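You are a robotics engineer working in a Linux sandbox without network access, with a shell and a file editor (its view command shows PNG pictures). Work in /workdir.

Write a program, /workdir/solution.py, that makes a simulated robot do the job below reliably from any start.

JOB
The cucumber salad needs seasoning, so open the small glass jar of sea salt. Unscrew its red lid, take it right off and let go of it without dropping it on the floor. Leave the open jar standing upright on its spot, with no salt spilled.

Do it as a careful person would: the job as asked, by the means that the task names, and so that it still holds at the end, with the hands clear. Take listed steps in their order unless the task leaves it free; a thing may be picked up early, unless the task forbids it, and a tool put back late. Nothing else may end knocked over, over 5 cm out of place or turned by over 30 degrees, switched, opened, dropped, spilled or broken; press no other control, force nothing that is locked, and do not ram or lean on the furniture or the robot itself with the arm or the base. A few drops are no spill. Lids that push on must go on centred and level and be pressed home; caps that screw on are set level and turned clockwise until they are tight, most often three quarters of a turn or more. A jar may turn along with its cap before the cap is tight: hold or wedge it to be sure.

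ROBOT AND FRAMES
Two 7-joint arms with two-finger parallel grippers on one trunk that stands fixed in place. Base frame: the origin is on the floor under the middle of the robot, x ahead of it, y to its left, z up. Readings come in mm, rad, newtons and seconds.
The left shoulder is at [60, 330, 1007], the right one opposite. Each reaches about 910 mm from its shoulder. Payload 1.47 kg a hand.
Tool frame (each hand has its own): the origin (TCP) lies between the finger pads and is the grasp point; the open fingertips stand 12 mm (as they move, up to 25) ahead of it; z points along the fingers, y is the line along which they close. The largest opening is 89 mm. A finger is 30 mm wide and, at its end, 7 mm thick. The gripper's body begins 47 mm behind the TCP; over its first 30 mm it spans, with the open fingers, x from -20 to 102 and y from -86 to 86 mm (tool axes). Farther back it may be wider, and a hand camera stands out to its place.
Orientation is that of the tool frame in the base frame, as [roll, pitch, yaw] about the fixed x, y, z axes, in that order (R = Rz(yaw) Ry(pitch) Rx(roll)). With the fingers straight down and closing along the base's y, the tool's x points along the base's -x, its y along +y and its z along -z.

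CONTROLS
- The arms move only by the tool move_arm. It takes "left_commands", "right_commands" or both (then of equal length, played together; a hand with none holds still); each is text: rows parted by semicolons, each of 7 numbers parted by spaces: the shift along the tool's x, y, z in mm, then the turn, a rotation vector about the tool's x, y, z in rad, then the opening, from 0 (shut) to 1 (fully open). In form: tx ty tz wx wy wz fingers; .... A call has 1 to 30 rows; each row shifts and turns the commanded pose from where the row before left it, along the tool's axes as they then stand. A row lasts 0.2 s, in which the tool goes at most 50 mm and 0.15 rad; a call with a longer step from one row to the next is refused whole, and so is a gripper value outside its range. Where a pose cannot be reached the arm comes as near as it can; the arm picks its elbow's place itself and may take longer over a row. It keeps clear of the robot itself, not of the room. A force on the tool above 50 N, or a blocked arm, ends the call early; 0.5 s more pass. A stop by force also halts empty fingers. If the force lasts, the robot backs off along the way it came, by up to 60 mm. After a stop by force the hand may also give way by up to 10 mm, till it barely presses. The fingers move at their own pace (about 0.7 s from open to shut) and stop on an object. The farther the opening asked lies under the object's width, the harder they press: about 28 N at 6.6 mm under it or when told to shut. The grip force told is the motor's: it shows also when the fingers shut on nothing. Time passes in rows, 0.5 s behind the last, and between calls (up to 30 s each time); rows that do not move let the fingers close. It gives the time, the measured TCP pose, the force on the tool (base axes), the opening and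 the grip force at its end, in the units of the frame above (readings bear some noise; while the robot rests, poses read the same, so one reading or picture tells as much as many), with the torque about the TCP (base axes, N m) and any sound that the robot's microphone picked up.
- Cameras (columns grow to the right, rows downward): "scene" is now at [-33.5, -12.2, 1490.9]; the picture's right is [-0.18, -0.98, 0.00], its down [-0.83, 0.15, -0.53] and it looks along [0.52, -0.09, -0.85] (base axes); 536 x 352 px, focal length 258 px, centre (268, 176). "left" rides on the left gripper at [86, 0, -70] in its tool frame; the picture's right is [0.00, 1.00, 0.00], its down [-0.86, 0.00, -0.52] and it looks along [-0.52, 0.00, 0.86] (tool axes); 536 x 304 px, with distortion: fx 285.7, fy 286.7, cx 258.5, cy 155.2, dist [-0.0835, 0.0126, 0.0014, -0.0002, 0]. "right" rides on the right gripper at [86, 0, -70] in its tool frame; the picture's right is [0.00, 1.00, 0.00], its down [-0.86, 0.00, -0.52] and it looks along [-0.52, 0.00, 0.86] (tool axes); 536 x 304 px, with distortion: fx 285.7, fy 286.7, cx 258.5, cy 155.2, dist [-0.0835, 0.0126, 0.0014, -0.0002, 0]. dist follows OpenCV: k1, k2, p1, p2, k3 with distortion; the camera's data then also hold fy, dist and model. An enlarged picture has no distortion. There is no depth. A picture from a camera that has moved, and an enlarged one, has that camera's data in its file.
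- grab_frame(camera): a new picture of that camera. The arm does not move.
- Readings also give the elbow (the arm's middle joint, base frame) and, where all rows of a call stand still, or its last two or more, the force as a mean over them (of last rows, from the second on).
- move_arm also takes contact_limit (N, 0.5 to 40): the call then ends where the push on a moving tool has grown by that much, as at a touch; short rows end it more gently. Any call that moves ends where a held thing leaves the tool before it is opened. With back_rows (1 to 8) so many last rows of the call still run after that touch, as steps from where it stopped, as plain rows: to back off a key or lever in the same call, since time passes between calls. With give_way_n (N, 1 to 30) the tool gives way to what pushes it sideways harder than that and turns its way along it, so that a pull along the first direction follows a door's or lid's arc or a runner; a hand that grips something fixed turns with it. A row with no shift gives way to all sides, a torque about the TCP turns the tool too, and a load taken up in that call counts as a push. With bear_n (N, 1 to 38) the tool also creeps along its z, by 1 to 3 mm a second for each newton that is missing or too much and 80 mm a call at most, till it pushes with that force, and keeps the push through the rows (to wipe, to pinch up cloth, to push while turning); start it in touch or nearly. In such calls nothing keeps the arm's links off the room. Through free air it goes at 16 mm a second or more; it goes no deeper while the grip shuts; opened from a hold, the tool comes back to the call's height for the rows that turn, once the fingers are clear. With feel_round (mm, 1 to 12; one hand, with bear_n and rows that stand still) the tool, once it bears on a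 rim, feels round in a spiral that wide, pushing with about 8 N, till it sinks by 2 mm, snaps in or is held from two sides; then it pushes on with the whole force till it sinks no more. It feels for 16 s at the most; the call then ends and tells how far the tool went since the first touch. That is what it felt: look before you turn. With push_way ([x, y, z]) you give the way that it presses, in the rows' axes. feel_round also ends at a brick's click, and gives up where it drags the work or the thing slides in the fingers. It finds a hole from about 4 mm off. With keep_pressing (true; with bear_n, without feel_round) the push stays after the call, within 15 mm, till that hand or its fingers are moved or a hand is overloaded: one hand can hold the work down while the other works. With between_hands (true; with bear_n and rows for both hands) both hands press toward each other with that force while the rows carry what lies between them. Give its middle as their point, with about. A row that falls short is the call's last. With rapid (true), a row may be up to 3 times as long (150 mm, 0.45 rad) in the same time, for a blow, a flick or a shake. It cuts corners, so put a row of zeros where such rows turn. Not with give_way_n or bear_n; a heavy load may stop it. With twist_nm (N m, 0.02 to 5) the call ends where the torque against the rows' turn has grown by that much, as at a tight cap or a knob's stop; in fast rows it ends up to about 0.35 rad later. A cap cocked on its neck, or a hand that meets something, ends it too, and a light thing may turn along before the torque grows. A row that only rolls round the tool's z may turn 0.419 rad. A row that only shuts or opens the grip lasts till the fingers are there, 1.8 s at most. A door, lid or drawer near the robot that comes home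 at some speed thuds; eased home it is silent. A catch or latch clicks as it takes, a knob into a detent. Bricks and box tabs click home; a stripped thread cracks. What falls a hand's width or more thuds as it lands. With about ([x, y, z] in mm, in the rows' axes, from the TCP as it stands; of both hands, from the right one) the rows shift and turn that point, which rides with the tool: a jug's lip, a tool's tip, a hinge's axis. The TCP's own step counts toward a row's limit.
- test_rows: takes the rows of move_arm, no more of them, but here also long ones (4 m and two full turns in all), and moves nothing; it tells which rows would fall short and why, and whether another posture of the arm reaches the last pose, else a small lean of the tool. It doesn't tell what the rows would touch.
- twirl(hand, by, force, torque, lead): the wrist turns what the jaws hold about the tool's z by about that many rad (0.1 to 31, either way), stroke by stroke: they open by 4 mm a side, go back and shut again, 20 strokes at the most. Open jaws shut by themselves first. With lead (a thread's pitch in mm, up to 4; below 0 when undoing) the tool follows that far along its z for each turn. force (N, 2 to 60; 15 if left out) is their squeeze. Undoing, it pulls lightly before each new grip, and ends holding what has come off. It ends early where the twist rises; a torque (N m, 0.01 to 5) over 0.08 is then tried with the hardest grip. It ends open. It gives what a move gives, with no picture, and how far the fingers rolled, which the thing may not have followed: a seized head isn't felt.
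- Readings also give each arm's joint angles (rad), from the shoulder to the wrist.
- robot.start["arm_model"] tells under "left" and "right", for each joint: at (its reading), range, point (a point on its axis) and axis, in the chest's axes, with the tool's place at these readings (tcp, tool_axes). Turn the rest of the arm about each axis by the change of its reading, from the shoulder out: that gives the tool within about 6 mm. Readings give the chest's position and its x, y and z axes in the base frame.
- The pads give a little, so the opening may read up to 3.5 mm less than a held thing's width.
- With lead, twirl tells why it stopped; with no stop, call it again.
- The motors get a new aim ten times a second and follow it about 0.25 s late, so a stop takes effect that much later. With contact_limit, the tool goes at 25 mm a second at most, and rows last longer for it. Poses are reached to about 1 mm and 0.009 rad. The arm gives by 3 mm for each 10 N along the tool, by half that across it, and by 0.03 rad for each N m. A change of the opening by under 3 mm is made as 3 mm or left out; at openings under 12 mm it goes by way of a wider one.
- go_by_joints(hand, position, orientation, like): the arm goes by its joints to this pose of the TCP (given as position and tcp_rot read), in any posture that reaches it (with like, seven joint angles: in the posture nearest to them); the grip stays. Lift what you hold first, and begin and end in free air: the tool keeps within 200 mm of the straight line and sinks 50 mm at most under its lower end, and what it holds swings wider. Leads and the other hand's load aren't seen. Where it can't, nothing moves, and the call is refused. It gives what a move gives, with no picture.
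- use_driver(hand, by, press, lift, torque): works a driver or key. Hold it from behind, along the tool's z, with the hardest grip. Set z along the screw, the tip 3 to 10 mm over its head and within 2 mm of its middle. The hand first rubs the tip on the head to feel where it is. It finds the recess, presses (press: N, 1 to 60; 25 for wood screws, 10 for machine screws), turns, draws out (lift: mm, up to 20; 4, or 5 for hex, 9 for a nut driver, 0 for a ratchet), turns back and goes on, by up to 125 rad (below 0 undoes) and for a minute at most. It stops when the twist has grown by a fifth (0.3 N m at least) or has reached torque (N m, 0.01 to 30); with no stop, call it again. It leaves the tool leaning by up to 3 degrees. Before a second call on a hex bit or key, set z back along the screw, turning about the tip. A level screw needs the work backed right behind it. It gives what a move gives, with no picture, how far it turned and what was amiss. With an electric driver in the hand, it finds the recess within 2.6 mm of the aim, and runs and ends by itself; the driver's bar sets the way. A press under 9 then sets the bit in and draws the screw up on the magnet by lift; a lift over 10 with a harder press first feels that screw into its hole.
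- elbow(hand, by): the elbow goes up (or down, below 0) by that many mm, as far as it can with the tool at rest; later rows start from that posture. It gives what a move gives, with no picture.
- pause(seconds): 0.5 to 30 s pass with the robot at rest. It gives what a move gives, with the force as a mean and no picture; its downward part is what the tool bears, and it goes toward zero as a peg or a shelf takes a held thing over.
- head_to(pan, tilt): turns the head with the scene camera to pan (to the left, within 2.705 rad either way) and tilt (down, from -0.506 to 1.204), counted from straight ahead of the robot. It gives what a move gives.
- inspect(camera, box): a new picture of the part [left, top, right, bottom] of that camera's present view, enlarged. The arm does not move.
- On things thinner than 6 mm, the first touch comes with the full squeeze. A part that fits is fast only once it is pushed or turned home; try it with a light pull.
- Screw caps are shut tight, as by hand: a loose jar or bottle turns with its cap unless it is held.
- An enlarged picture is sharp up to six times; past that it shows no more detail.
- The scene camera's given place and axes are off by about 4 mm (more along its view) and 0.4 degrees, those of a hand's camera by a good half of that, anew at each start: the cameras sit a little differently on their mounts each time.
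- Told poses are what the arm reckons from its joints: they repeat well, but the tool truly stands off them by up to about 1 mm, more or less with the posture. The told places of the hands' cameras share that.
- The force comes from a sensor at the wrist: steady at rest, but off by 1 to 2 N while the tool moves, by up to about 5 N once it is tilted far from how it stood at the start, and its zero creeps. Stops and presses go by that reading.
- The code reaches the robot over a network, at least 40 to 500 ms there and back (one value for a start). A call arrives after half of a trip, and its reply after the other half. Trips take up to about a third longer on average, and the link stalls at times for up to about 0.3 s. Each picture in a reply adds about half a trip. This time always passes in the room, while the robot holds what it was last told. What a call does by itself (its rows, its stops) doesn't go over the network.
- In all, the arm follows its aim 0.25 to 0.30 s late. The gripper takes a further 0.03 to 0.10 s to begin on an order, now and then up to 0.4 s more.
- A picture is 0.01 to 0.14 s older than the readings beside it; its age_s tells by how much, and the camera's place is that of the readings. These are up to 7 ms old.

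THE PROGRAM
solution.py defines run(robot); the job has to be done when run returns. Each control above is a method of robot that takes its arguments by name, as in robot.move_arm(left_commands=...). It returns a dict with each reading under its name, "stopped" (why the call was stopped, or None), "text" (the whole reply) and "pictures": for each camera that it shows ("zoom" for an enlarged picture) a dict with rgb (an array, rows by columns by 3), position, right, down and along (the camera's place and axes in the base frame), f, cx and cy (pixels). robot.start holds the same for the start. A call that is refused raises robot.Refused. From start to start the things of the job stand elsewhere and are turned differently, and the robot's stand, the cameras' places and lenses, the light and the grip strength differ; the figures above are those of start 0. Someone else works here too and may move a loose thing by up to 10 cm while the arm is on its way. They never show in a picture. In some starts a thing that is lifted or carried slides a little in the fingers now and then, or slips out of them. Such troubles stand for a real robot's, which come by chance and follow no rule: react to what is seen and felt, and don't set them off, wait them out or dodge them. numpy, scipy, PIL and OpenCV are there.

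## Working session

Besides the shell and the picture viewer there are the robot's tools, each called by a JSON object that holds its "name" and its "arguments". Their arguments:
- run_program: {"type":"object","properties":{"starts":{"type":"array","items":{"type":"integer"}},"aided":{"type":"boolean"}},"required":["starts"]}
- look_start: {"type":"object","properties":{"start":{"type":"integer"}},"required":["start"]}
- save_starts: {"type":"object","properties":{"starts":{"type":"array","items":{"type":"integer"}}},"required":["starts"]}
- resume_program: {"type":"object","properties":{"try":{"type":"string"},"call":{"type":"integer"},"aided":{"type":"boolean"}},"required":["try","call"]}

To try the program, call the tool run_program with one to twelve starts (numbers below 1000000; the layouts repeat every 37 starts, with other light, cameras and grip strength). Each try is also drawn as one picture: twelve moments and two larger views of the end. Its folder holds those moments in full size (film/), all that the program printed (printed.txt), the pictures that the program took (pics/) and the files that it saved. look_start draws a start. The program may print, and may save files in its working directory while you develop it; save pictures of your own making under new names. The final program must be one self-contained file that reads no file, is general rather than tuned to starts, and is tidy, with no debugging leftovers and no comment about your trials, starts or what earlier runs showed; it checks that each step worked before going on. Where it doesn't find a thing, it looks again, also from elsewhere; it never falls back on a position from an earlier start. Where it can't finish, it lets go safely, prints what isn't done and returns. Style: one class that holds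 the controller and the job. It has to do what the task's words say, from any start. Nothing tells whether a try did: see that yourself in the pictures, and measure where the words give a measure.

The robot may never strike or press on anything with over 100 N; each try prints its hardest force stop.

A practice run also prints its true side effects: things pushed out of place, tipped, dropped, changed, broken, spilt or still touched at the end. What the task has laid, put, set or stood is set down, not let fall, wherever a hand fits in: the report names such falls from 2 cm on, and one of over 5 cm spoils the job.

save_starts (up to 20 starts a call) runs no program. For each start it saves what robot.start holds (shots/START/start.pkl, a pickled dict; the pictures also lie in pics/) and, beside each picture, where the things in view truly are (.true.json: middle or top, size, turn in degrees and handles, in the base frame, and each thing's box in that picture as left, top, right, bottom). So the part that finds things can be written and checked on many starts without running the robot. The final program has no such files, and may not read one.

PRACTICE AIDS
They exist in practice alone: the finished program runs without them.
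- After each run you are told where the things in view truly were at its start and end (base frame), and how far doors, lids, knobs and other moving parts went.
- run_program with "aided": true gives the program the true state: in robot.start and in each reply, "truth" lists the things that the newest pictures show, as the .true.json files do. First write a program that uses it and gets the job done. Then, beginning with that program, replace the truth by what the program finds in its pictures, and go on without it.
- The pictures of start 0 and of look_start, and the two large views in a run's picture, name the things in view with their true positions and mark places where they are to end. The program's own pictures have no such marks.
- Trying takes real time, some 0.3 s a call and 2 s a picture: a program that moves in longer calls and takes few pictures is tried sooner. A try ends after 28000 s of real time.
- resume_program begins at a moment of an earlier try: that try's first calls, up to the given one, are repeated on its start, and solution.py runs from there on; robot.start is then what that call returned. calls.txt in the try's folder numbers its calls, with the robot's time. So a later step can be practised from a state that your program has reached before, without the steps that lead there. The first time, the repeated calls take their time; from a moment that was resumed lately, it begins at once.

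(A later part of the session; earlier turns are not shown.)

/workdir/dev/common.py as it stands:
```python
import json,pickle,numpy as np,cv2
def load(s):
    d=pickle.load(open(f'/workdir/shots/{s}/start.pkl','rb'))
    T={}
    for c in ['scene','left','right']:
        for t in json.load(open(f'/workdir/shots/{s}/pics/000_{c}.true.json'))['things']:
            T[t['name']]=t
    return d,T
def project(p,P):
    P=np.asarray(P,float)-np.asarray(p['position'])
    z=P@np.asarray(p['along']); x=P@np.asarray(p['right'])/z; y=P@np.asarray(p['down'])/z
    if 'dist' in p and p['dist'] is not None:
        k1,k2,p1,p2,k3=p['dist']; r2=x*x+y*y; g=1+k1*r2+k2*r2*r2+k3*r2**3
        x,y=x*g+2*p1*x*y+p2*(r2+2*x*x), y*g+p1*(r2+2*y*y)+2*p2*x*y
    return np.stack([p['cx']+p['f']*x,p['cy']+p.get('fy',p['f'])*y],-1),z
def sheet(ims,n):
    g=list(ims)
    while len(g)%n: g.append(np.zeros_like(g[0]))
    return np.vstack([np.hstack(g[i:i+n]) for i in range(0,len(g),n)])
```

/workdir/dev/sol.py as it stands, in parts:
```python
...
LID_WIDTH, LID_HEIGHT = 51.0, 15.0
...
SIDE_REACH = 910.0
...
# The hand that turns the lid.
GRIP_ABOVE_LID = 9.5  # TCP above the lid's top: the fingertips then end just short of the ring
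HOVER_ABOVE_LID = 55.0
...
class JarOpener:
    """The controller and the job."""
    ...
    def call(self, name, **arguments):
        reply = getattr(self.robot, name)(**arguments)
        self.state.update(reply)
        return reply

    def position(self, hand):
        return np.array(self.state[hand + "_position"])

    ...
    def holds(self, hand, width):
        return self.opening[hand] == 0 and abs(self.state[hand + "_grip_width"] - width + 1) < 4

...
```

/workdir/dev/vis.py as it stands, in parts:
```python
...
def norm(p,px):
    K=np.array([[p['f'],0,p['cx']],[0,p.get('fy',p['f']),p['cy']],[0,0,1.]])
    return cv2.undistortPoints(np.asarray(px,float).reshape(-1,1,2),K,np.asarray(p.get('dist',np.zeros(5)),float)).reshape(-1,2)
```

```bash
cd /workdir; cat > dev/ends.py <<'E'
import cv2,glob,sys,numpy as np
sys.path.insert(0,'/workdir/dev')
from common import sheet
ims=[]
for r in sorted(glob.glob(f'/workdir/runs/{sys.argv[1]}_*')):
    im=cv2.imread(r+'/film.png')[600:1000,15:625]; im=cv2.resize(im,(500,328),interpolation=cv2.INTER_AREA)
    cv2.putText(im,r.split('_')[-1],(5,320),0,0.7,(0,255,255),2); ims.append(im)
cv2.imwrite('/workdir/dev/m.png',sheet(ims,3))
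E
python dev/ends.py 009
cat > dev/slides.py <<'E'
import glob,re,sys,numpy as np
for r in sorted(glob.glob(f'/workdir/runs/{sys.argv[1]}_*/log.txt')):
    L=open(r).read().split('\n'); out=[]
    pull=[l for l in L if ' n12 cl' in l]; td=[l for l in L if ' n20 cl' in l]
    g=lambda l:[float(v) for v in re.search(r'\[([^\]]*)\]',l).group(1).split()]
    w=lambda l:re.search(r' w (\S+) (\S+)',l).groups()
    F=[np.linalg.norm([float(v) for v in re.search(r'F \[([^\]]*)\]',l).group(1).split()]) for l in L if re.search(r' w (4[89]|5[0-2])\.\d 2',l)]
    if pull and td: print(r.split('/')[-2],'pulls',len(pull),'z',g(pull[-1])[2],'down',g(td[-1])[2],'diff %.1f'%(g(pull[-1])[2]-g(td[-1])[2]),w(td[-1]),'maxF %.1f'%max(F),'stops',sum('STOP' in l for l in L))
E
python dev/slides.py '00[6-9]'
```

```text
006_start0 pulls 1 z 1051.6 down 944.9 diff 106.7 ('50.4', '27.4') maxF 3.9 stops 2
006_start1 pulls 1 z 1051.0 down 944.4 diff 106.6 ('50.7', '27.2') maxF 2.8 stops 2
006_start2 pulls 1 z 1048.9 down 943.2 diff 105.7 ('50.9', '28.1') maxF 3.2 stops 3
006_start25 pulls 1 z 1050.8 down 944.3 diff 106.5 ('50.4', '28.2') maxF 4.3 stops 2
006_start4 pulls 1 z 1051.6 down 945.1 diff 106.5 ('50.4', '27.3') maxF 3.3 stops 3
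007_start10 pulls 1 z 1049.2 down 942.8 diff 106.4 ('49.9', '27.7') maxF 0.8 stops 2
007_start11 pulls 1 z 1048.0 down 943.0 diff 105.0 ('50.3', '27.6') maxF 1.9 stops 2
007_start12 pulls 1 z 1050.1 down 943.8 diff 106.3 ('50.4', '28.1') maxF 2.7 stops 3
007_start13 pulls 1 z 1051.2 down 945.5 diff 105.7 ('49.9', '28.0') maxF 5.2 stops 2
007_start14 pulls 1 z 1049.3 down 943.4 diff 105.9 ('50.5', '27.5') maxF 4.7 stops 2
007_start15 pulls 1 z 1049.7 down 943.5 diff 106.2 ('50.0', '27.7') maxF 2.7 stops 2
007_start16 pulls 1 z 1050.2 down 943.4 diff 106.8 ('50.8', '27.2') maxF 3.6 stops 2
007_start3 pulls 1 z 1052.0 down 945.6 diff 106.4 ('50.7', '28.0') maxF 4.8 stops 3
007_start6 pulls 1 z 1049.8 down 943.2 diff 106.6 ('50.3', '28.1') maxF 3.8 stops 2
007_start7 pulls 1 z 1051.3 down 945.7 diff 105.6 ('50.9', '27.7') maxF 5.0 stops 2
007_start8 pulls 1 z 1051.8 down 945.7 diff 106.1 ('50.5', '27.8') maxF 2.2 stops 2
007_start9 pulls 1 z 1053.0 down 946.5 diff 106.5 ('49.9', '27.6') maxF 2.3 stops 2
008_start54 pulls 1 z 1049.6 down 943.7 diff 105.9 ('50.8', '27.5') maxF 1.6 stops 2
008_start55 pulls 1 z 1049.3 down 943.0 diff 106.3 ('50.8', '28.2') maxF 3.3 stops 3
008_start56 pulls 1 z 1048.0 down 943.4 diff 104.6 ('50.4', '27.2') maxF 2.9 stops 3
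008_start57 pulls 1 z 1052.0 down 945.0 diff 107.0 ('50.0', '27.7') maxF 3.9 stops 2
008_start58 pulls 1 z 1052.7 down 945.1 diff 107.6 ('50.4', '28.1') maxF 3.6 stops 2
008_start60 pulls 1 z 1055.2 down 949.2 diff 106.0 ('50.5', '27.5') maxF 0.7 stops 2
008_start61 pulls 1 z 1049.9 down 943.7 diff 106.2 ('50.4', '27.7') maxF 3.1 stops 2
008_start63 pulls 1 z 1049.6 down 943.3 diff 106.3 ('50.9', '27.5') maxF 4.1 stops 2
008_start64 pulls 1 z 1048.0 down 942.9 diff 105.1 ('50.8', '27.7') maxF 0.9 stops 2
008_start65 pulls 1 z 1053.1 down 946.3 diff 106.8 ('50.0', '27.5') maxF 3.0 stops 2
008_start66 pulls 1 z 1051.5 down 944.7 diff 106.8 ('50.7', '27.7') maxF 4.2 stops 2
009_start1003 pulls 1 z 1052.9 down 945.9 diff 107.0 ('50.4', '28.0') maxF 2.5 stops 3
009_start1005 pulls 1 z 1047.8 down 943.2 diff 104.6 ('50.4', '27.4') maxF 5.0 stops 2
009_start1010 pulls 1 z 1051.5 down 945.3 diff 106.2 ('50.4', '28.0') maxF 3.9 stops 2
009_start1015 pulls 1 z 1053.3 down 947.1 diff 106.2 ('50.8', '27.6') maxF 3.8 stops 2
009_start1021 pulls 1 z 1049.3 down 942.9 diff 106.4 ('50.7', '27.5') maxF 3.7 stops 2
009_start1029 pulls 1 z 1047.5 down 943.1 diff 104.4 ('50.4', '27.7') maxF 2.9 stops 2
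009_start1030 pulls 1 z 1048.0 down 942.7 diff 105.3 ('50.7', '28.0') maxF 3.6 stops 2
009_start1031 pulls 1 z 1051.4 down 945.6 diff 105.8 ('50.0', '27.7') maxF 4.1 stops 2
009_start1032 pulls 1 z 1049.0 down 943.4 diff 105.6 ('50.5', '27.5') maxF 5.0 stops 2
009_start1033 pulls 1 z 1050.7 down 944.7 diff 106.0 ('50.3', '27.9') maxF 3.6 stops 2
009_start1034 pulls 1 z 1051.7 down 945.2 diff 106.5 ('50.8', '27.9') maxF 3.8 stops 2
009_start1035 pulls 1 z 1051.9 down 944.8 diff 107.1 ('50.4', '27.6') maxF 0.7 stops 2
```

View /workdir/dev/m.png

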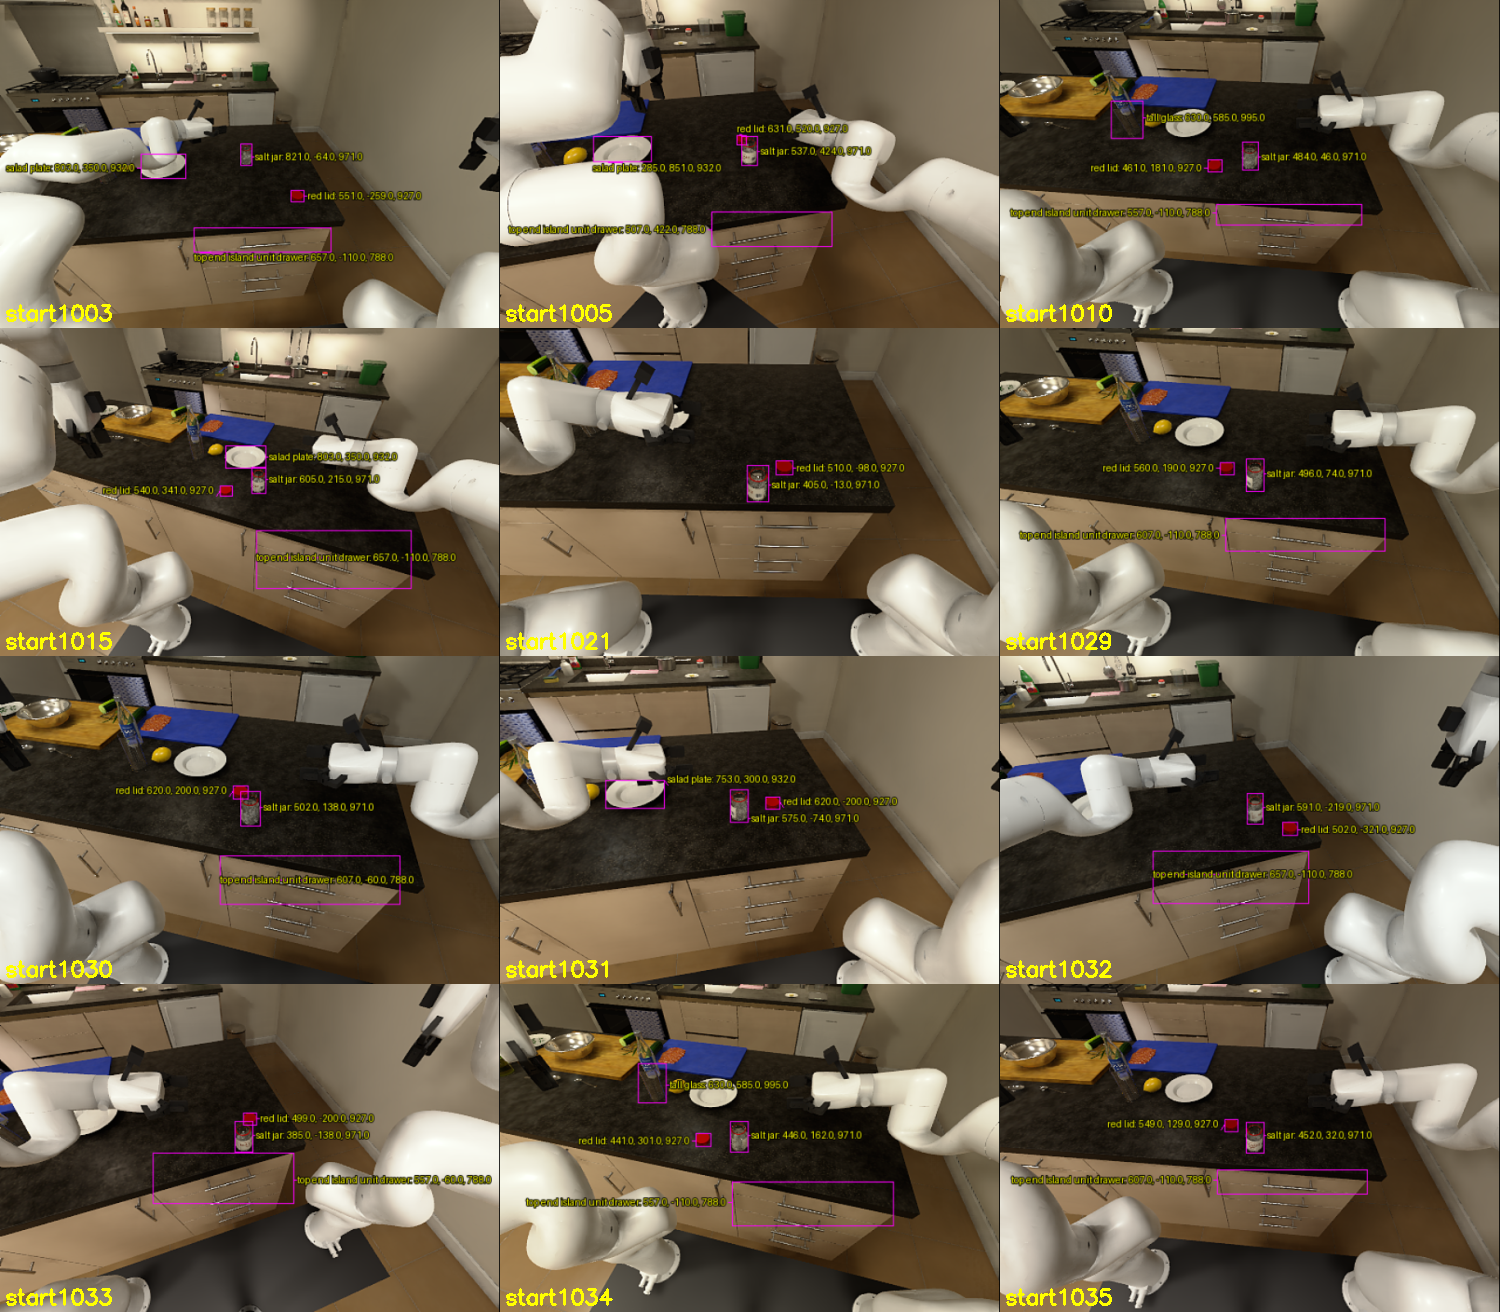

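```bash
cd /workdir; sed -i 's/^GRIP_ABOVE_LID = 9.5 /GRIP_ABOVE_LID = 10.5 /' dev/sol.py; grep -n "^GRIP_ABOVE" dev/sol.py; cat > dev/faults.py <<'E'

# ---- practice fault injection, chosen by the layout's jar x
FAULTS={472:('moved',1,(70,70)),376:('moved',3,(90,-40)),583:('moved',4,(-60,-60)),479:('moved',5,(30,10)),
        450:('lidslip',0),484:('lidslip',1),493:('lidslip',2),821:('jarslip',1),791:('jarslip',2),537:('relay',),
        429:('blind',6),598:('crash',)}
_run=run; _look2=JarOpener.look; _move=JarOpener.move
def run(robot):
    global SIDE_REACH
    x=[t for t in robot.start['truth'] if t['name']=='salt jar'][0]['centre'][0]
    F=FAULTS.get(int(round(x)),('none',)); print('FAULT',F); C={'look':0,'carry':0,'lid':0}
    if F[0]=='relay': SIDE_REACH=840
    def look(self,camera,outline,near=None,*a):
        C['look']+=1
        if F[0]=='moved' and C['look']<=F[1]:
            r=_look2(self,camera,outline) if near is None else C['p']
            C['p']=r; return None if r is None else r+[*F[2],0]
        if F[0]=='blind' and C['look']<=F[1]: return None
        return _look2(self,camera,outline,near,*a)
    def drop(self,hand,w):
        print('DROP',hand,self.position(hand))
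        for o in (w/89,0): self.call('move_arm',**{hand+'_commands':f'0 0 0 0 0 0 {o}'})
        self.state['stopped']='injected'; return False
    def move(self,hand,position,axes=None,step=30.,**k):
        if F[0]=='lidslip' and step==20 and hand==self.turner and self.holds(hand,LID_WIDTH):
            C['lid']+=1
            if C['lid']==1 and F[1]==0: return drop(self,hand,62)
            if C['lid']==2 and F[1] in(1,2):
                p=self.position(hand); _move(self,hand,p+(position-p)*(0.2 if F[1]==1 else 0.6)); return drop(self,hand,62)
        if F[0]=='jarslip' and step==12:
            C['carry']+=1
            if C['carry']==F[1]:
                p=self.position(hand); _move(self,hand,(p+position)/2,step=12); return drop(self,hand,70)
        if F[0]=='crash' and step==20 and hand==self.turner and self.holds(hand,LID_WIDTH):
            C['lid']+=1
            if C['lid']==3: raise RuntimeError('injected')
        return _move(self,hand,position,axes,step,**k)
    JarOpener.look=look; JarOpener.move=move
    _run(robot)
E
cat dev/sol.py dev/spy.py dev/faults.py > solution.py; python -c "import solution"
```

```text
41:GRIP_ABOVE_LID = 10.5  # TCP above the lid's top: the fingertips then end just short of the ring
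```

{"name": "run_program", "arguments": {"starts": [5,0,1,8,10,11,13,4,3,6,15,7], "aided": true}}

```text
start 5: the program ran to its end; ended at 13 s after 11 calls; force stops 0; side effects: none; picture: runs/010_start5/film.png
truly, at the start (base frame, mm): salt jar middle [472.0, -12.0, 971.0], turned -162.0 degrees; red lid middle [472.0, -12.0, 1019.0], turned -162.0 degrees
truly, at the end (base frame, mm): salt jar middle [472.0, -12.0, 971.0], turned -162.0 degrees; red lid middle [472.0, -12.0, 1019.0], turned -162.0 degrees; salad plate middle [753.0, 300.0, 932.0], turned -90.0 degrees; tall glass middle [680.0, 535.0, 995.0], turned -90.0 degrees
FAULT ('moved', 1, (70, 70))
    PLAN holder right carrier left {'right': 71, 'left': -71} work [ 460.   200.  1034.5] lid [600. 440.] 0.5s
    9 LOOK left (0.0, -19.5) None  [ 471.  -14. 1027.]:1.00 [ 471.  -15. 1026.]:1.00
Stopped, as there is no free place where both hands reach the jar.
Not done, or not seen to be done: take the lid off, lay it on the worktop, leave the open jar on its spot.

start 0: the program ran to its end; ended at 18 s after 13 calls; force stops 0; side effects: none; picture: runs/010_start0/film.png
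truly, at the start (base frame, mm): salt jar middle [376.0, -111.0, 971.0], turned 155.0 degrees; red lid middle [376.0, -111.0, 1019.0], turned 155.0 degrees; top end island unit drawer middle [557.0, -60.0, 788.0], slid to 0.0 (shut 0.0, open 475.0)
truly, at the end (base frame, mm): salt jar middle [376.0, -111.0, 971.0], turned 155.0 degrees; red lid middle [376.0, -111.0, 1019.0], turned 155.0 degrees
truly, parts that move: top end island unit drawer slides from 0 (shut) to 475 (open) mm: 0 at the start, 0 to 0 on the way, 0 at the end; second end island unit drawer slides from 0 (shut) to 475 (open) mm: 0 at the start, 0 to 0 on the way, 0 at the end
FAULT ('moved', 3, (90, -40))
    PLAN holder left carrier right {'left': -101, 'right': 72} work [ 520.  -220.  1020.6] lid [ 670. -250.] 0.5s
    10 LOOK right (0.0, -19.5) None  [ 372. -112. 1026.]:1.00
Stopped, as there is no free place where both hands reach the jar.
Not done, or not seen to be done: take the lid off, lay it on the worktop, leave the open jar on its spot.

start 1: the program ran to its end; ended at 29 s after 15 calls; force stops 0; side effects: none; picture: runs/010_start1/film.png
truly, at the start (base frame, mm): salt jar middle [583.0, -281.0, 971.0], turned 53.0 degrees; red lid middle [583.0, -281.0, 1019.0], turned 53.0 degrees
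truly, at the end (base frame, mm): salt jar middle [583.0, -281.0, 971.0], turned 53.0 degrees; red lid middle [583.0, -281.0, 1019.0], turned 53.0 degrees
truly, parts that move: top end island unit drawer slides from 0 (shut) to 475 (open) mm: 0 at the start, 0 to 0 on the way, 0 at the end; second end island unit drawer slides from 0 (shut) to 475 (open) mm: 0 at the start, 0 to 0 on the way, 0 at the end
FAULT ('moved', 4, (-60, -60))
    PLAN holder right carrier right {'right': 66} work [ 460.  -100.  1025.2] lid [500.  30.] 0.7s
    11 LOOK right (0.0, -19.5) None  [ 584. -282. 1028.]:1.00
Stopped, as there is no free place where both hands reach the jar.
Not done, or not seen to be done: take the lid off, lay it on the worktop, leave the open jar on its spot.

start 8: the program ran to its end; ended at 28 s after 17 calls; force stops 0; side effects: none; picture: runs/010_start8/film.png
truly, at the start (base frame, mm): salt jar middle [479.0, -87.0, 971.0], turned 30.0 degrees; red lid middle [479.0, -87.0, 1019.0], turned 30.0 degrees
truly, at the end (base frame, mm): salt jar middle [487.0, -102.0, 971.0], turned 40.0 degrees; red lid middle [487.0, -102.0, 1019.0], turned 40.0 degrees; top end island unit drawer middle [607.0, -110.0, 788.0], slid to 0.0 (shut 0.0, open 475.0)
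truly, parts that move: top end island unit drawer slides from 0 (shut) to 475 (open) mm: 0 at the start, 0 to 0 on the way, 0 at the end; second end island unit drawer slides from 0 (shut) to 475 (open) mm: 0 at the start, 0 to 0 on the way, 0 at the end
FAULT ('moved', 5, (30, 10))
    PLAN holder left carrier left {'left': -82} work None lid [ 470. -220.] 0.4s
    12 LOOK left (0.0, -19.5) None  [ 486. -103. 1029.]:1.00
Stopped, as there is no free place where both hands reach the jar.
Not done, or not seen to be done: take the lid off, lay it on the worktop, leave the open jar on its spot.

start 10: the program ran to its end; ended at 93 s after 59 calls; force stops 0; side effects: salt jar/cap on the floor; picture: runs/010_start10/film.png
truly, at the start (base frame, mm): salt jar middle [450.0, -169.0, 971.0], turned 46.0 degrees; red lid middle [450.0, -169.0, 1019.0], turned 46.0 degrees
truly, at the end (base frame, mm): salt jar middle [475.0, -146.0, 971.0], turned 4.0 degrees; top end island unit drawer middle [607.0, -60.0, 788.0], slid to 0.0 (shut 0.0, open 475.0)
truly, parts that move: top end island unit drawer slides from 0 (shut) to 475 (open) mm: 0 at the start, 0 to 0 on the way, 0 at the end; second end island unit drawer slides from 0 (shut) to 475 (open) mm: 0 at the start, 0 to 0 on the way, 0 at the end
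FAULT ('lidslip', 0)
    PLAN holder left carrier left {'left': -91} work None lid [ 580. -200.] 0.0s
DROP right [ 449.3 -168.6 1049.5]
44 t77 move r n7  [ 514.5 -178.8 1055.9] q 0.34 0.04 -0.03 1.73 0.02 1.42 1.64 F [ 0.1 -1.  -1.1] Tz -0.02 w 0.0 20.1 | oth [ 3.2  1.1 -0.7] | sal [ 480. -144.  972.] y5 t0 red [ 662. -262.  945.] y178 t129 | STOP stopped in row 6 (right hand): the held thing left the tool 
46 t80 move r n1  [ 514.6 -178.  1083.4] q 0.34 0.04 -0.03 1.65 0.02 1.50 1.64 F [0.4 0.1 0. ] Tz 0.00 w 67.9 0.2 | oth [1.6 0.4 2.5] | sal [ 478. -146.  973.] y5 t3 red [ 662. -262.  945.] y178 t129  ['heard: thud, thud']
    48 LOOK right (0.0, -15.0) None  [ 467. -125.  981.]:0.53 [ 466. -124.  979.]:0.40
    49 LOOK left (-18.0, -19.5) None  [ 480. -144. 1029.]:0.93 [ 480. -423.  883.]:0.52 [  587. -1119.    77.]:0.72
    51 LOOK left (0.0, -19.5) None  [ 479. -152. 1005.]:0.47 [ 764. -971.  170.]:0.43 [ 476. -535.  796.]:0.27 [  599. -1193.   -11.]:0.88
    53 LOOK right (0.0, -19.5) None  [ 500. -121.  971.]:0.45 [ 500. -120.  970.]:0.35
Stopped, as the lid is not to be seen on the jar.
Not done, or not seen to be done: take the lid off, lay it on the worktop, leave the open jar on its spot.

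start 11: the program ran to its end; ended at 86 s after 61 calls; force stops 1, the hardest at 50 N; side effects: none; picture: runs/010_start11/film.png
truly, at the start (base frame, mm): salt jar middle [484.0, 46.0, 971.0], turned 77.0 degrees; red lid middle [484.0, 46.0, 1019.0], turned 77.0 degrees
truly, at the end (base frame, mm): salt jar middle [485.0, 46.0, 971.0], turned 76.0 degrees; red lid middle [535.0, -36.0, 945.0], turned -29.0 degrees; top end island unit drawer middle [557.0, -110.0, 788.0], slid to 0.0 (shut 0.0, open 475.0); tall glass middle [630.0, 585.0, 995.0], turned -90.0 degrees
truly, parts that move: top end island unit drawer slides from 0 (shut) to 475 (open) mm: 0 at the start, 0 to 0 on the way, 0 at the end; second end island unit drawer slides from 0 (shut) to 475 (open) mm: 0 at the start, 0 to 0 on the way, 0 at the end
1.6 1.2 0.5] | sal [485.  46. 972.] y76 t0 red [535. -36. 945.] y-29 t90 | STOP stopped in row 1 (right hand): the force on the tool passed its limit at 50 N (the readings are from after the stop) ['stops s
46 t73 move l n1  [ 504.    67.7 1061.6] q 0.48 0.13 0.06 1.61 -0.01 1.40 2.61 F [ 0.   0.  -0.2] Tz 0.00 w 68.1 0.0 | oth [1.9 1.3 0.2] | sal [485.  46. 972.] y76 t0 red [535. -36. 945.] y-29 t90  ['stops so far: 1, the hardest at 50 N']
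47 t74 move l n1  [ 503.8   67.4 1079.9] q 0.48 0.13 0.06 1.56 -0.01 1.45 2.61 F [ 0.1  0.1 -0.4] Tz 0.00 w 68.1 0.0 | oth [ 2.2  2.  -0.1] | sal [485.  46. 972.] y76 t0 red [535. -36. 945.] y-29 t90  ['stops so far: 1, the hardest at 50 N']
    48 LOOK left (0.0, -15.0) None  [488.  30. 987.]:0.58 [ 825. -707.  222.]:0.78 [ 496. -685.   65.]:0.67
50 t76 move l n4  [ 489.9   75.7 1176. ] q 0.48 0.16 0.06 1.23 -0.01 1.75 2.61 F [-0.1  0.1 -0.4] Tz -0.01 w 68.1 0.1 | oth [1.7 1.8 0. ] | sal [485.  46. 972.] y76 t0 red [535. -36. 945.] y-29 t90  ['stops so far: 1, the hardest at 50 N']
51 t78 go_b l n1  [ 280.3  557.2 1250.2] q -0.79 -0.35 -0.00 1.55 -0.01 1.94 2.62 F [ 0.  -0.3 -0.1] Tz 0.00 w 68.1 0.1 | oth [2.1 1.  0. ] | sal [485.  46. 972.] y76 t0 red [535. -36. 945.] y-29 t90  ['stops so far: 1, the hardest at 50 N']
    53 LOOK right (0.0, -15.0) None  [ 487.   57. 1001.]:0.40 [824. 776. 338.]:0.60 [519. 336. 804.]:0.23 [494. 105. 976.]:0.12 [ 512. 1544. -216.]:0.27
    55 LOOK scene (0.0, -15.0) None  [773.  99. 748.]:0.82 [601.  65. 907.]:0.43
56 t80 move r n4 cl [484.3  43.5 974.4] q 0.23 0.18 0.17 2.27 1.85 1.11 -2.48 F [2.1 1.  0.2] Tz 0.28 w 57.0 28.1 | oth  | sal [485.  46. 972.] y76 t0 red [535. -36. 945.] y-29 t90 | STOP stopped in row 4 (right hand): touch ['stops so far: 1, the hardest at 50 N']
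57 t82 move r n1  [484.3  43.5 974.5] q 0.23 0.18 0.17 2.27 1.85 1.11 -2.48 F [2.  1.2 0.1] Tz 0.27 w 88.4 0.0 | oth  | sal [485.  46. 971.] y76 t0 red [535. -36. 945.] y-29 t90  ['stops so far: 1, the hardest at 50 N']
58 t83 move r n5  [476.7 -20.7 984.2] q 0.14 0.07 0.09 2.38 1.73 1.23 -2.45 F [1.7 1.2 0.1] Tz 0.22 w 88.4 0.2 | oth  | sal [485.  46. 971.] y76 t0 red [535. -36. 945.] y-29 t90  ['stops so far: 1, the hardest at 50 N']
59 t85 move r n7  [ 468.1  -99.5 1175.8] q 0.04 -0.29 -0.03 2.26 1.46 1.40 -1.95 F [1.9 1.4 0. ] Tz 0.24 w 88.4 0.0 | oth  | sal [485.  46. 971.] y76 t0 red [535. -36. 945.] y-29 t90  ['stops so far: 1, the hardest at 50 N']
Not done, or not seen to be done: lay it on the worktop.

start 13: the program ran to its end; ended at 84 s after 61 calls; force stops 0; side effects: none; picture: runs/010_start13/film.png
truly, at the start (base frame, mm): salt jar middle [493.0, -266.0, 971.0], turned -124.0 degrees; red lid middle [493.0, -266.0, 1019.0], turned -124.0 degrees
truly, at the end (base frame, mm): salt jar middle [492.0, -266.0, 971.0], turned -125.0 degrees; red lid middle [622.0, -227.0, 927.0], turned 128.0 degrees; top end island unit drawer middle [557.0, -160.0, 788.0], slid to 0.0 (shut 0.0, open 475.0)
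truly, parts that move: top end island unit drawer slides from 0 (shut) to 475 (open) mm: 0 at the start, 0 to 0 on the way, 0 at the end; second end island unit drawer slides from 0 (shut) to 475 (open) mm: 0 at the start, 0 to 0 on the way, 0 at the end
FAULT ('lidslip', 2)
    PLAN holder left carrier left {'left': -89} work None lid [ 630. -290.] 0.0s
DROP right [ 575.3 -279.4 1064.2]
48 t70 move r n1  [ 575.2 -279.3 1064.4] q 0.11 0.13 -0.01 1.60 0.01 1.41 1.04 F [0.3 0.1 0.2] Tz 0.00 w 62.4 0.0 | oth [ 0.2  0.6 -0.1] | sal [ 492. -266.  972.] y-125 t0 red [ 621. -227.  929.] y128 t178  ['heard: thud']
The jar stands open on its spot and its lid lies on the worktop.

start 4: the program ran to its end; ended at 150 s after 84 calls; force stops 0; side effects: none; picture: runs/010_start4/film.png
truly, at the start (base frame, mm): salt jar middle [821.0, -65.0, 971.0], turned 77.0 degrees
truly, at the end (base frame, mm): salt jar middle [822.0, -63.0, 971.0], turned 80.0 degrees; salad plate middle [803.0, 350.0, 932.0], turned -90.0 degrees; top end island unit drawer middle [657.0, -110.0, 788.0], slid to 0.0 (shut 0.0, open 475.0); red lid middle [581.0, -269.0, 927.0], turned -35.0 degrees
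truly, parts that move: top end island unit drawer slides from 0 (shut) to 475 (open) mm: 0 at the start, 0 to 0 on the way, 0 at the end; second end island unit drawer slides from 0 (shut) to 475 (open) mm: 0 at the start, 0 to 0 on the way, 0 at the end
FAULT ('jarslip', 1)
    PLAN holder left carrier left {'left': -55} work [ 620.  -140.  1021.1] lid [ 580. -270.] 0.0s
DROP left [715.9 -96.2 991.9]
The jar stands open on its spot and its lid lies on the worktop.

start 3: the program ran to its end; ended at 118 s after 83 calls; force stops 0; side effects: none; picture: runs/010_start3/film.png
truly, at the start (base frame, mm): salt jar middle [791.0, -12.0, 971.0], turned 177.0 degrees
truly, at the end (base frame, mm): salt jar middle [789.0, -12.0, 971.0], turned -179.0 degrees; top end island unit drawer middle [607.0, -160.0, 788.0], slid to 0.0 (shut 0.0, open 475.0)
truly, parts that move: top end island unit drawer slides from 0 (shut) to 475 (open) mm: 0 at the start, 0 to 0 on the way, 0 at the end; second end island unit drawer slides from 0 (shut) to 475 (open) mm: 0 at the start, 0 to 0 on the way, 0 at the end
FAULT ('jarslip', 2)
    PLAN holder right carrier right {'right': 54} work [ 600.   100.  1030.2] lid [520. 210.] 0.0s
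DROP right [690.7  38.2 991.2]
The jar stands open on its spot and its lid lies on the worktop.

start 6: the program ran to its end; ended at 171 s after 104 calls; force stops 0; side effects: none; picture: runs/010_start6/film.png
truly, at the start (base frame, mm): salt jar middle [537.0, 425.0, 971.0], turned -111.0 degrees; red lid middle [537.0, 425.0, 1019.0], turned -111.0 degrees
truly, at the end (base frame, mm): salt jar middle [536.0, 425.0, 971.0], turned -112.0 degrees; red lid middle [670.0, 381.0, 927.0], turned 133.0 degrees; top end island unit drawer middle [507.0, 422.0, 788.0], slid to 0.0 (shut 0.0, open 475.0); salad plate middle [285.0, 851.0, 932.0], turned -45.0 degrees
truly, parts that move: top end island unit drawer slides from 0 (shut) to 475 (open) mm: 0 at the start, 0 to 0 on the way, 0 at the end; second end island unit drawer slides from 0 (shut) to 475 (open) mm: 0 at the start, 0 to 0 on the way, 0 at the end
FAULT ('relay',)
    PLAN holder right carrier left {'right': 84, 'left': -35} work [ 500.   380.  1030.3] lid [670. 380.] 0.1s
The jar stands open on its spot and its lid lies on the worktop.

start 15: the program ran to its end; ended at 105 s after 66 calls; force stops 0; side effects: none; picture: runs/010_start15/film.png
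truly, at the start (base frame, mm): salt jar middle [429.0, -203.0, 971.0], turned 97.0 degrees; red lid middle [429.0, -203.0, 1019.0], turned 97.0 degrees
truly, at the end (base frame, mm): salt jar middle [429.0, -203.0, 971.0], turned 98.0 degrees; red lid middle [550.0, -271.0, 927.0], turned -17.0 degrees; top end island unit drawer middle [557.0, -110.0, 788.0], slid to 0.0 (shut 0.0, open 475.0)
truly, parts that move: top end island unit drawer slides from 0 (shut) to 475 (open) mm: 0 at the start, 0 to 0 on the way, 0 at the end; second end island unit drawer slides from 0 (shut) to 475 (open) mm: 0 at the start, 0 to 0 on the way, 0 at the end
FAULT ('blind', 6)
    PLAN holder left carrier left {'left': -93} work None lid [ 550. -270.] 0.0s
The jar stands open on its spot and its lid lies on the worktop.

start 7: the program ran to its end; ended at 118 s after 57 calls; force stops 0; side effects: none; picture: runs/010_start7/film.png
truly, at the start (base frame, mm): salt jar middle [598.0, -201.0, 971.0], turned 171.0 degrees; red lid middle [598.0, -201.0, 1019.0], turned 171.0 degrees
truly, at the end (base frame, mm): salt jar middle [602.0, -200.0, 971.0], turned 174.0 degrees; red lid middle [481.0, -271.0, 927.0], turned 58.0 degrees; top end island unit drawer middle [607.0, -110.0, 788.0], slid to 0.0 (shut 0.0, open 475.0)
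truly, parts that move: top end island unit drawer slides from 0 (shut) to 475 (open) mm: 0 at the start, 0 to 0 on the way, 0 at the end; second end island unit drawer slides from 0 (shut) to 475 (open) mm: 0 at the start, 0 to 0 on the way, 0 at the end
FAULT ('crash',)
    PLAN holder left carrier left {'left': -79} work None lid [ 480. -270.] 0.0s
Stopped, as injected.
Not done, or not seen to be done: take the lid off, lay it on the worktop, leave the open jar on its spot.
```

```bash
cd /workdir; grep -n -A9 -B2 DROP runs/010_start10/log.txt | cut -c1-330 | sed 's/ q [-0-9. ]* F/ F/'; grep -A7 -B3 DROP runs/010_start11/log.txt | cut -c1-400| sed 's/ q [-0-9. ]* F/ F/'
```

```text
36-40 t69 move r n9  [ 449.6 -168.5 1037.2] F [ 0.  -0.2  0.3] Tz -0.01 w 49.9 27.4 | oth [ 1.5  1.5 -0.5] | sal [ 450. -169.  972.] y45 t0 red [ 450. -169. 1022.] y-34 t0  
37-41 t72 move r n12 cl [ 449.3 -168.6 1049.5] F [-0.1 -0.2  0.2] Tz 0.00 w 49.9 27.8 | oth [ 1.8  1.5 -0.5] | sal [ 450. -169.  972.] y45 t0 red [ 450. -169. 1035.] y-34 t0  
38:DROP right [ 449.3 -168.6 1049.5]
39-42 t74 move r n1  [ 449.4 -168.6 1049.4] F [ 0.  -0.2  0.2] Tz -0.01 w 62.3 0.1 | oth [ 1.5  1.6 -0.6] | sal [ 450. -169.  972.] y45 t0 red [ 450. -169. 1022.] y-34 t0  
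40-43 t75 move r n1  [ 449.3 -168.7 1049.5] F [0.2 0.  0.2] Tz 0.00 w 50.5 27.8 | oth [ 1.8  1.5 -0.7] | sal [ 450. -169.  972.] y45 t0 red [ 450. -169. 1022.] y-34 t0  
41-44 t77 move r n7  [ 514.5 -178.8 1055.9] F [ 0.1 -1.  -1.1] Tz -0.02 w 0.0 20.1 | oth [ 3.2  1.1 -0.7] | sal [ 480. -144.  972.] y5 t0 red [ 662. -262.  945.] y178 t129 | STOP stopped in row 6 (right hand): the held thing left the tool 
42-45 t79 move r n1  [ 514.5 -177.7 1056.9] F [ 0.1 -0.1 -0.1] Tz 0.02 w 67.9 0.1 | oth [1.1 0.4 2.7] | sal [ 478. -146.  973.] y5 t3 red [ 662. -262.  945.] y178 t129  
43-46 t80 move r n1  [ 514.6 -178.  1083.4] F [0.4 0.1 0. ] Tz 0.00 w 67.9 0.2 | oth [1.6 0.4 2.5] | sal [ 478. -146.  973.] y5 t3 red [ 662. -262.  945.] y178 t129  ['heard: thud, thud']
44-    48 LOOK right (0.0, -15.0) None  [ 467. -125.  981.]:0.53 [ 466. -124.  979.]:0.40
45-    49 LOOK left (-18.0, -19.5) None  [ 480. -144. 1029.]:0.93 [ 480. -423.  883.]:0.52 [  587. -1119.    77.]:0.72
46-50 t83 move r n7  [ 449.2 -168.4 1083.6] F [-0.3 -0.1  0.2] Tz 0.00 w 67.9 0.0 | oth [1.1 1.2 2.9] | sal [ 478. -146.  973.] y5 t3 red [ 662. -262.  945.] y178 t129  
47-    51 LOOK left (0.0, -19.5) None  [ 479. -152. 1005.]:0.47 [ 764. -971.  170.]:0.43 [ 476. -535.  796.]:0.27 [  599. -1193.   -11.]:0.88
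41 t67 move l n12 cl [ 484.7   47.  1049.8] F [ 0.   0.2 -0.4] Tz -0.01 w 50.3 27.6 | oth [ 1.5  1.3 -0.1] | sal [485.  46. 972.] y76 t0 red [ 485.   46. 1034.] y-4 t0  
42 t68 move l n1  [ 484.5   47.1 1061.5] F [-0.1  0.1 -0.2] Tz -0.01 w 50.3 27.7 | oth [ 1.9  1.5 -0.1] | sal [485.  46. 972.] y76 t0 red [ 485.   47. 1045.] y-4 t0  
43 t69 move l n1  [ 503.7   67.2 1060.7] F [ 0.   0.3 -0.4] Tz 0.00 w 50.3 28.2 | oth [1.3 0.7 0. ] | sal [485.  46. 972.] y76 t0 red [ 504.   67. 1045.] y-4 t0  
DROP left [ 503.7   67.2 1060.7]
44 t70 move l n1  [ 503.8   67.7 1060.6] F [-0.2  0.1 -0.2] Tz 0.00 w 61.4 0.1 | oth [1.4 1.2 0.5] | sal [485.  46. 972.] y76 t0 red [661.  60. 946.] y-93 t96  
45 t71 move l n1  [ 503.8   67.5 1061.8] F [-0.1 -0.1 -0.2] Tz 0.00 w 0.0 22.5 | oth [1.6 1.2 0.5] | sal [485.  46. 972.] y76 t0 red [535. -36. 945.] y-29 t90 | STOP stopped in row 1 (right hand): the force on the tool passed its limit at 50 N (the readings are from after the stop) ['stops so far: 1, the hardest at 50 N']
46 t73 move l n1  [ 504.    67.7 1061.6] F [ 0.   0.  -0.2] Tz 0.00 w 68.1 0.0 | oth [1.9 1.3 0.2] | sal [485.  46. 972.] y76 t0 red [535. -36. 945.] y-29 t90  ['stops so far: 1, the hardest at 50 N']
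47 t74 move l n1  [ 503.8   67.4 1079.9] F [ 0.1  0.1 -0.4] Tz 0.00 w 68.1 0.0 | oth [ 2.2  2.  -0.1] | sal [485.  46. 972.] y76 t0 red [535. -36. 945.] y-29 t90  ['stops so far: 1, the hardest at 50 N']
    48 LOOK left (0.0, -15.0) None  [488.  30. 987.]:0.58 [ 825. -707.  222.]:0.78 [ 496. -685.   65.]:0.67
    49 LOOK right (-18.0, -19.5) [ 486.1   49.  1024.7] err [ 1.1  3.  -2.1] [ 486.   49. 1025.]:1.00
50 t76 move l n4  [ 489.9   75.7 1176. ] F [-0.1  0.1 -0.4] Tz -0.01 w 68.1 0.1 | oth [1.7 1.8 0. ] | sal [485.  46. 972.] y76 t0 red [535. -36. 945.] y-29 t90  ['stops so far: 1, the hardest at 50 N']
```

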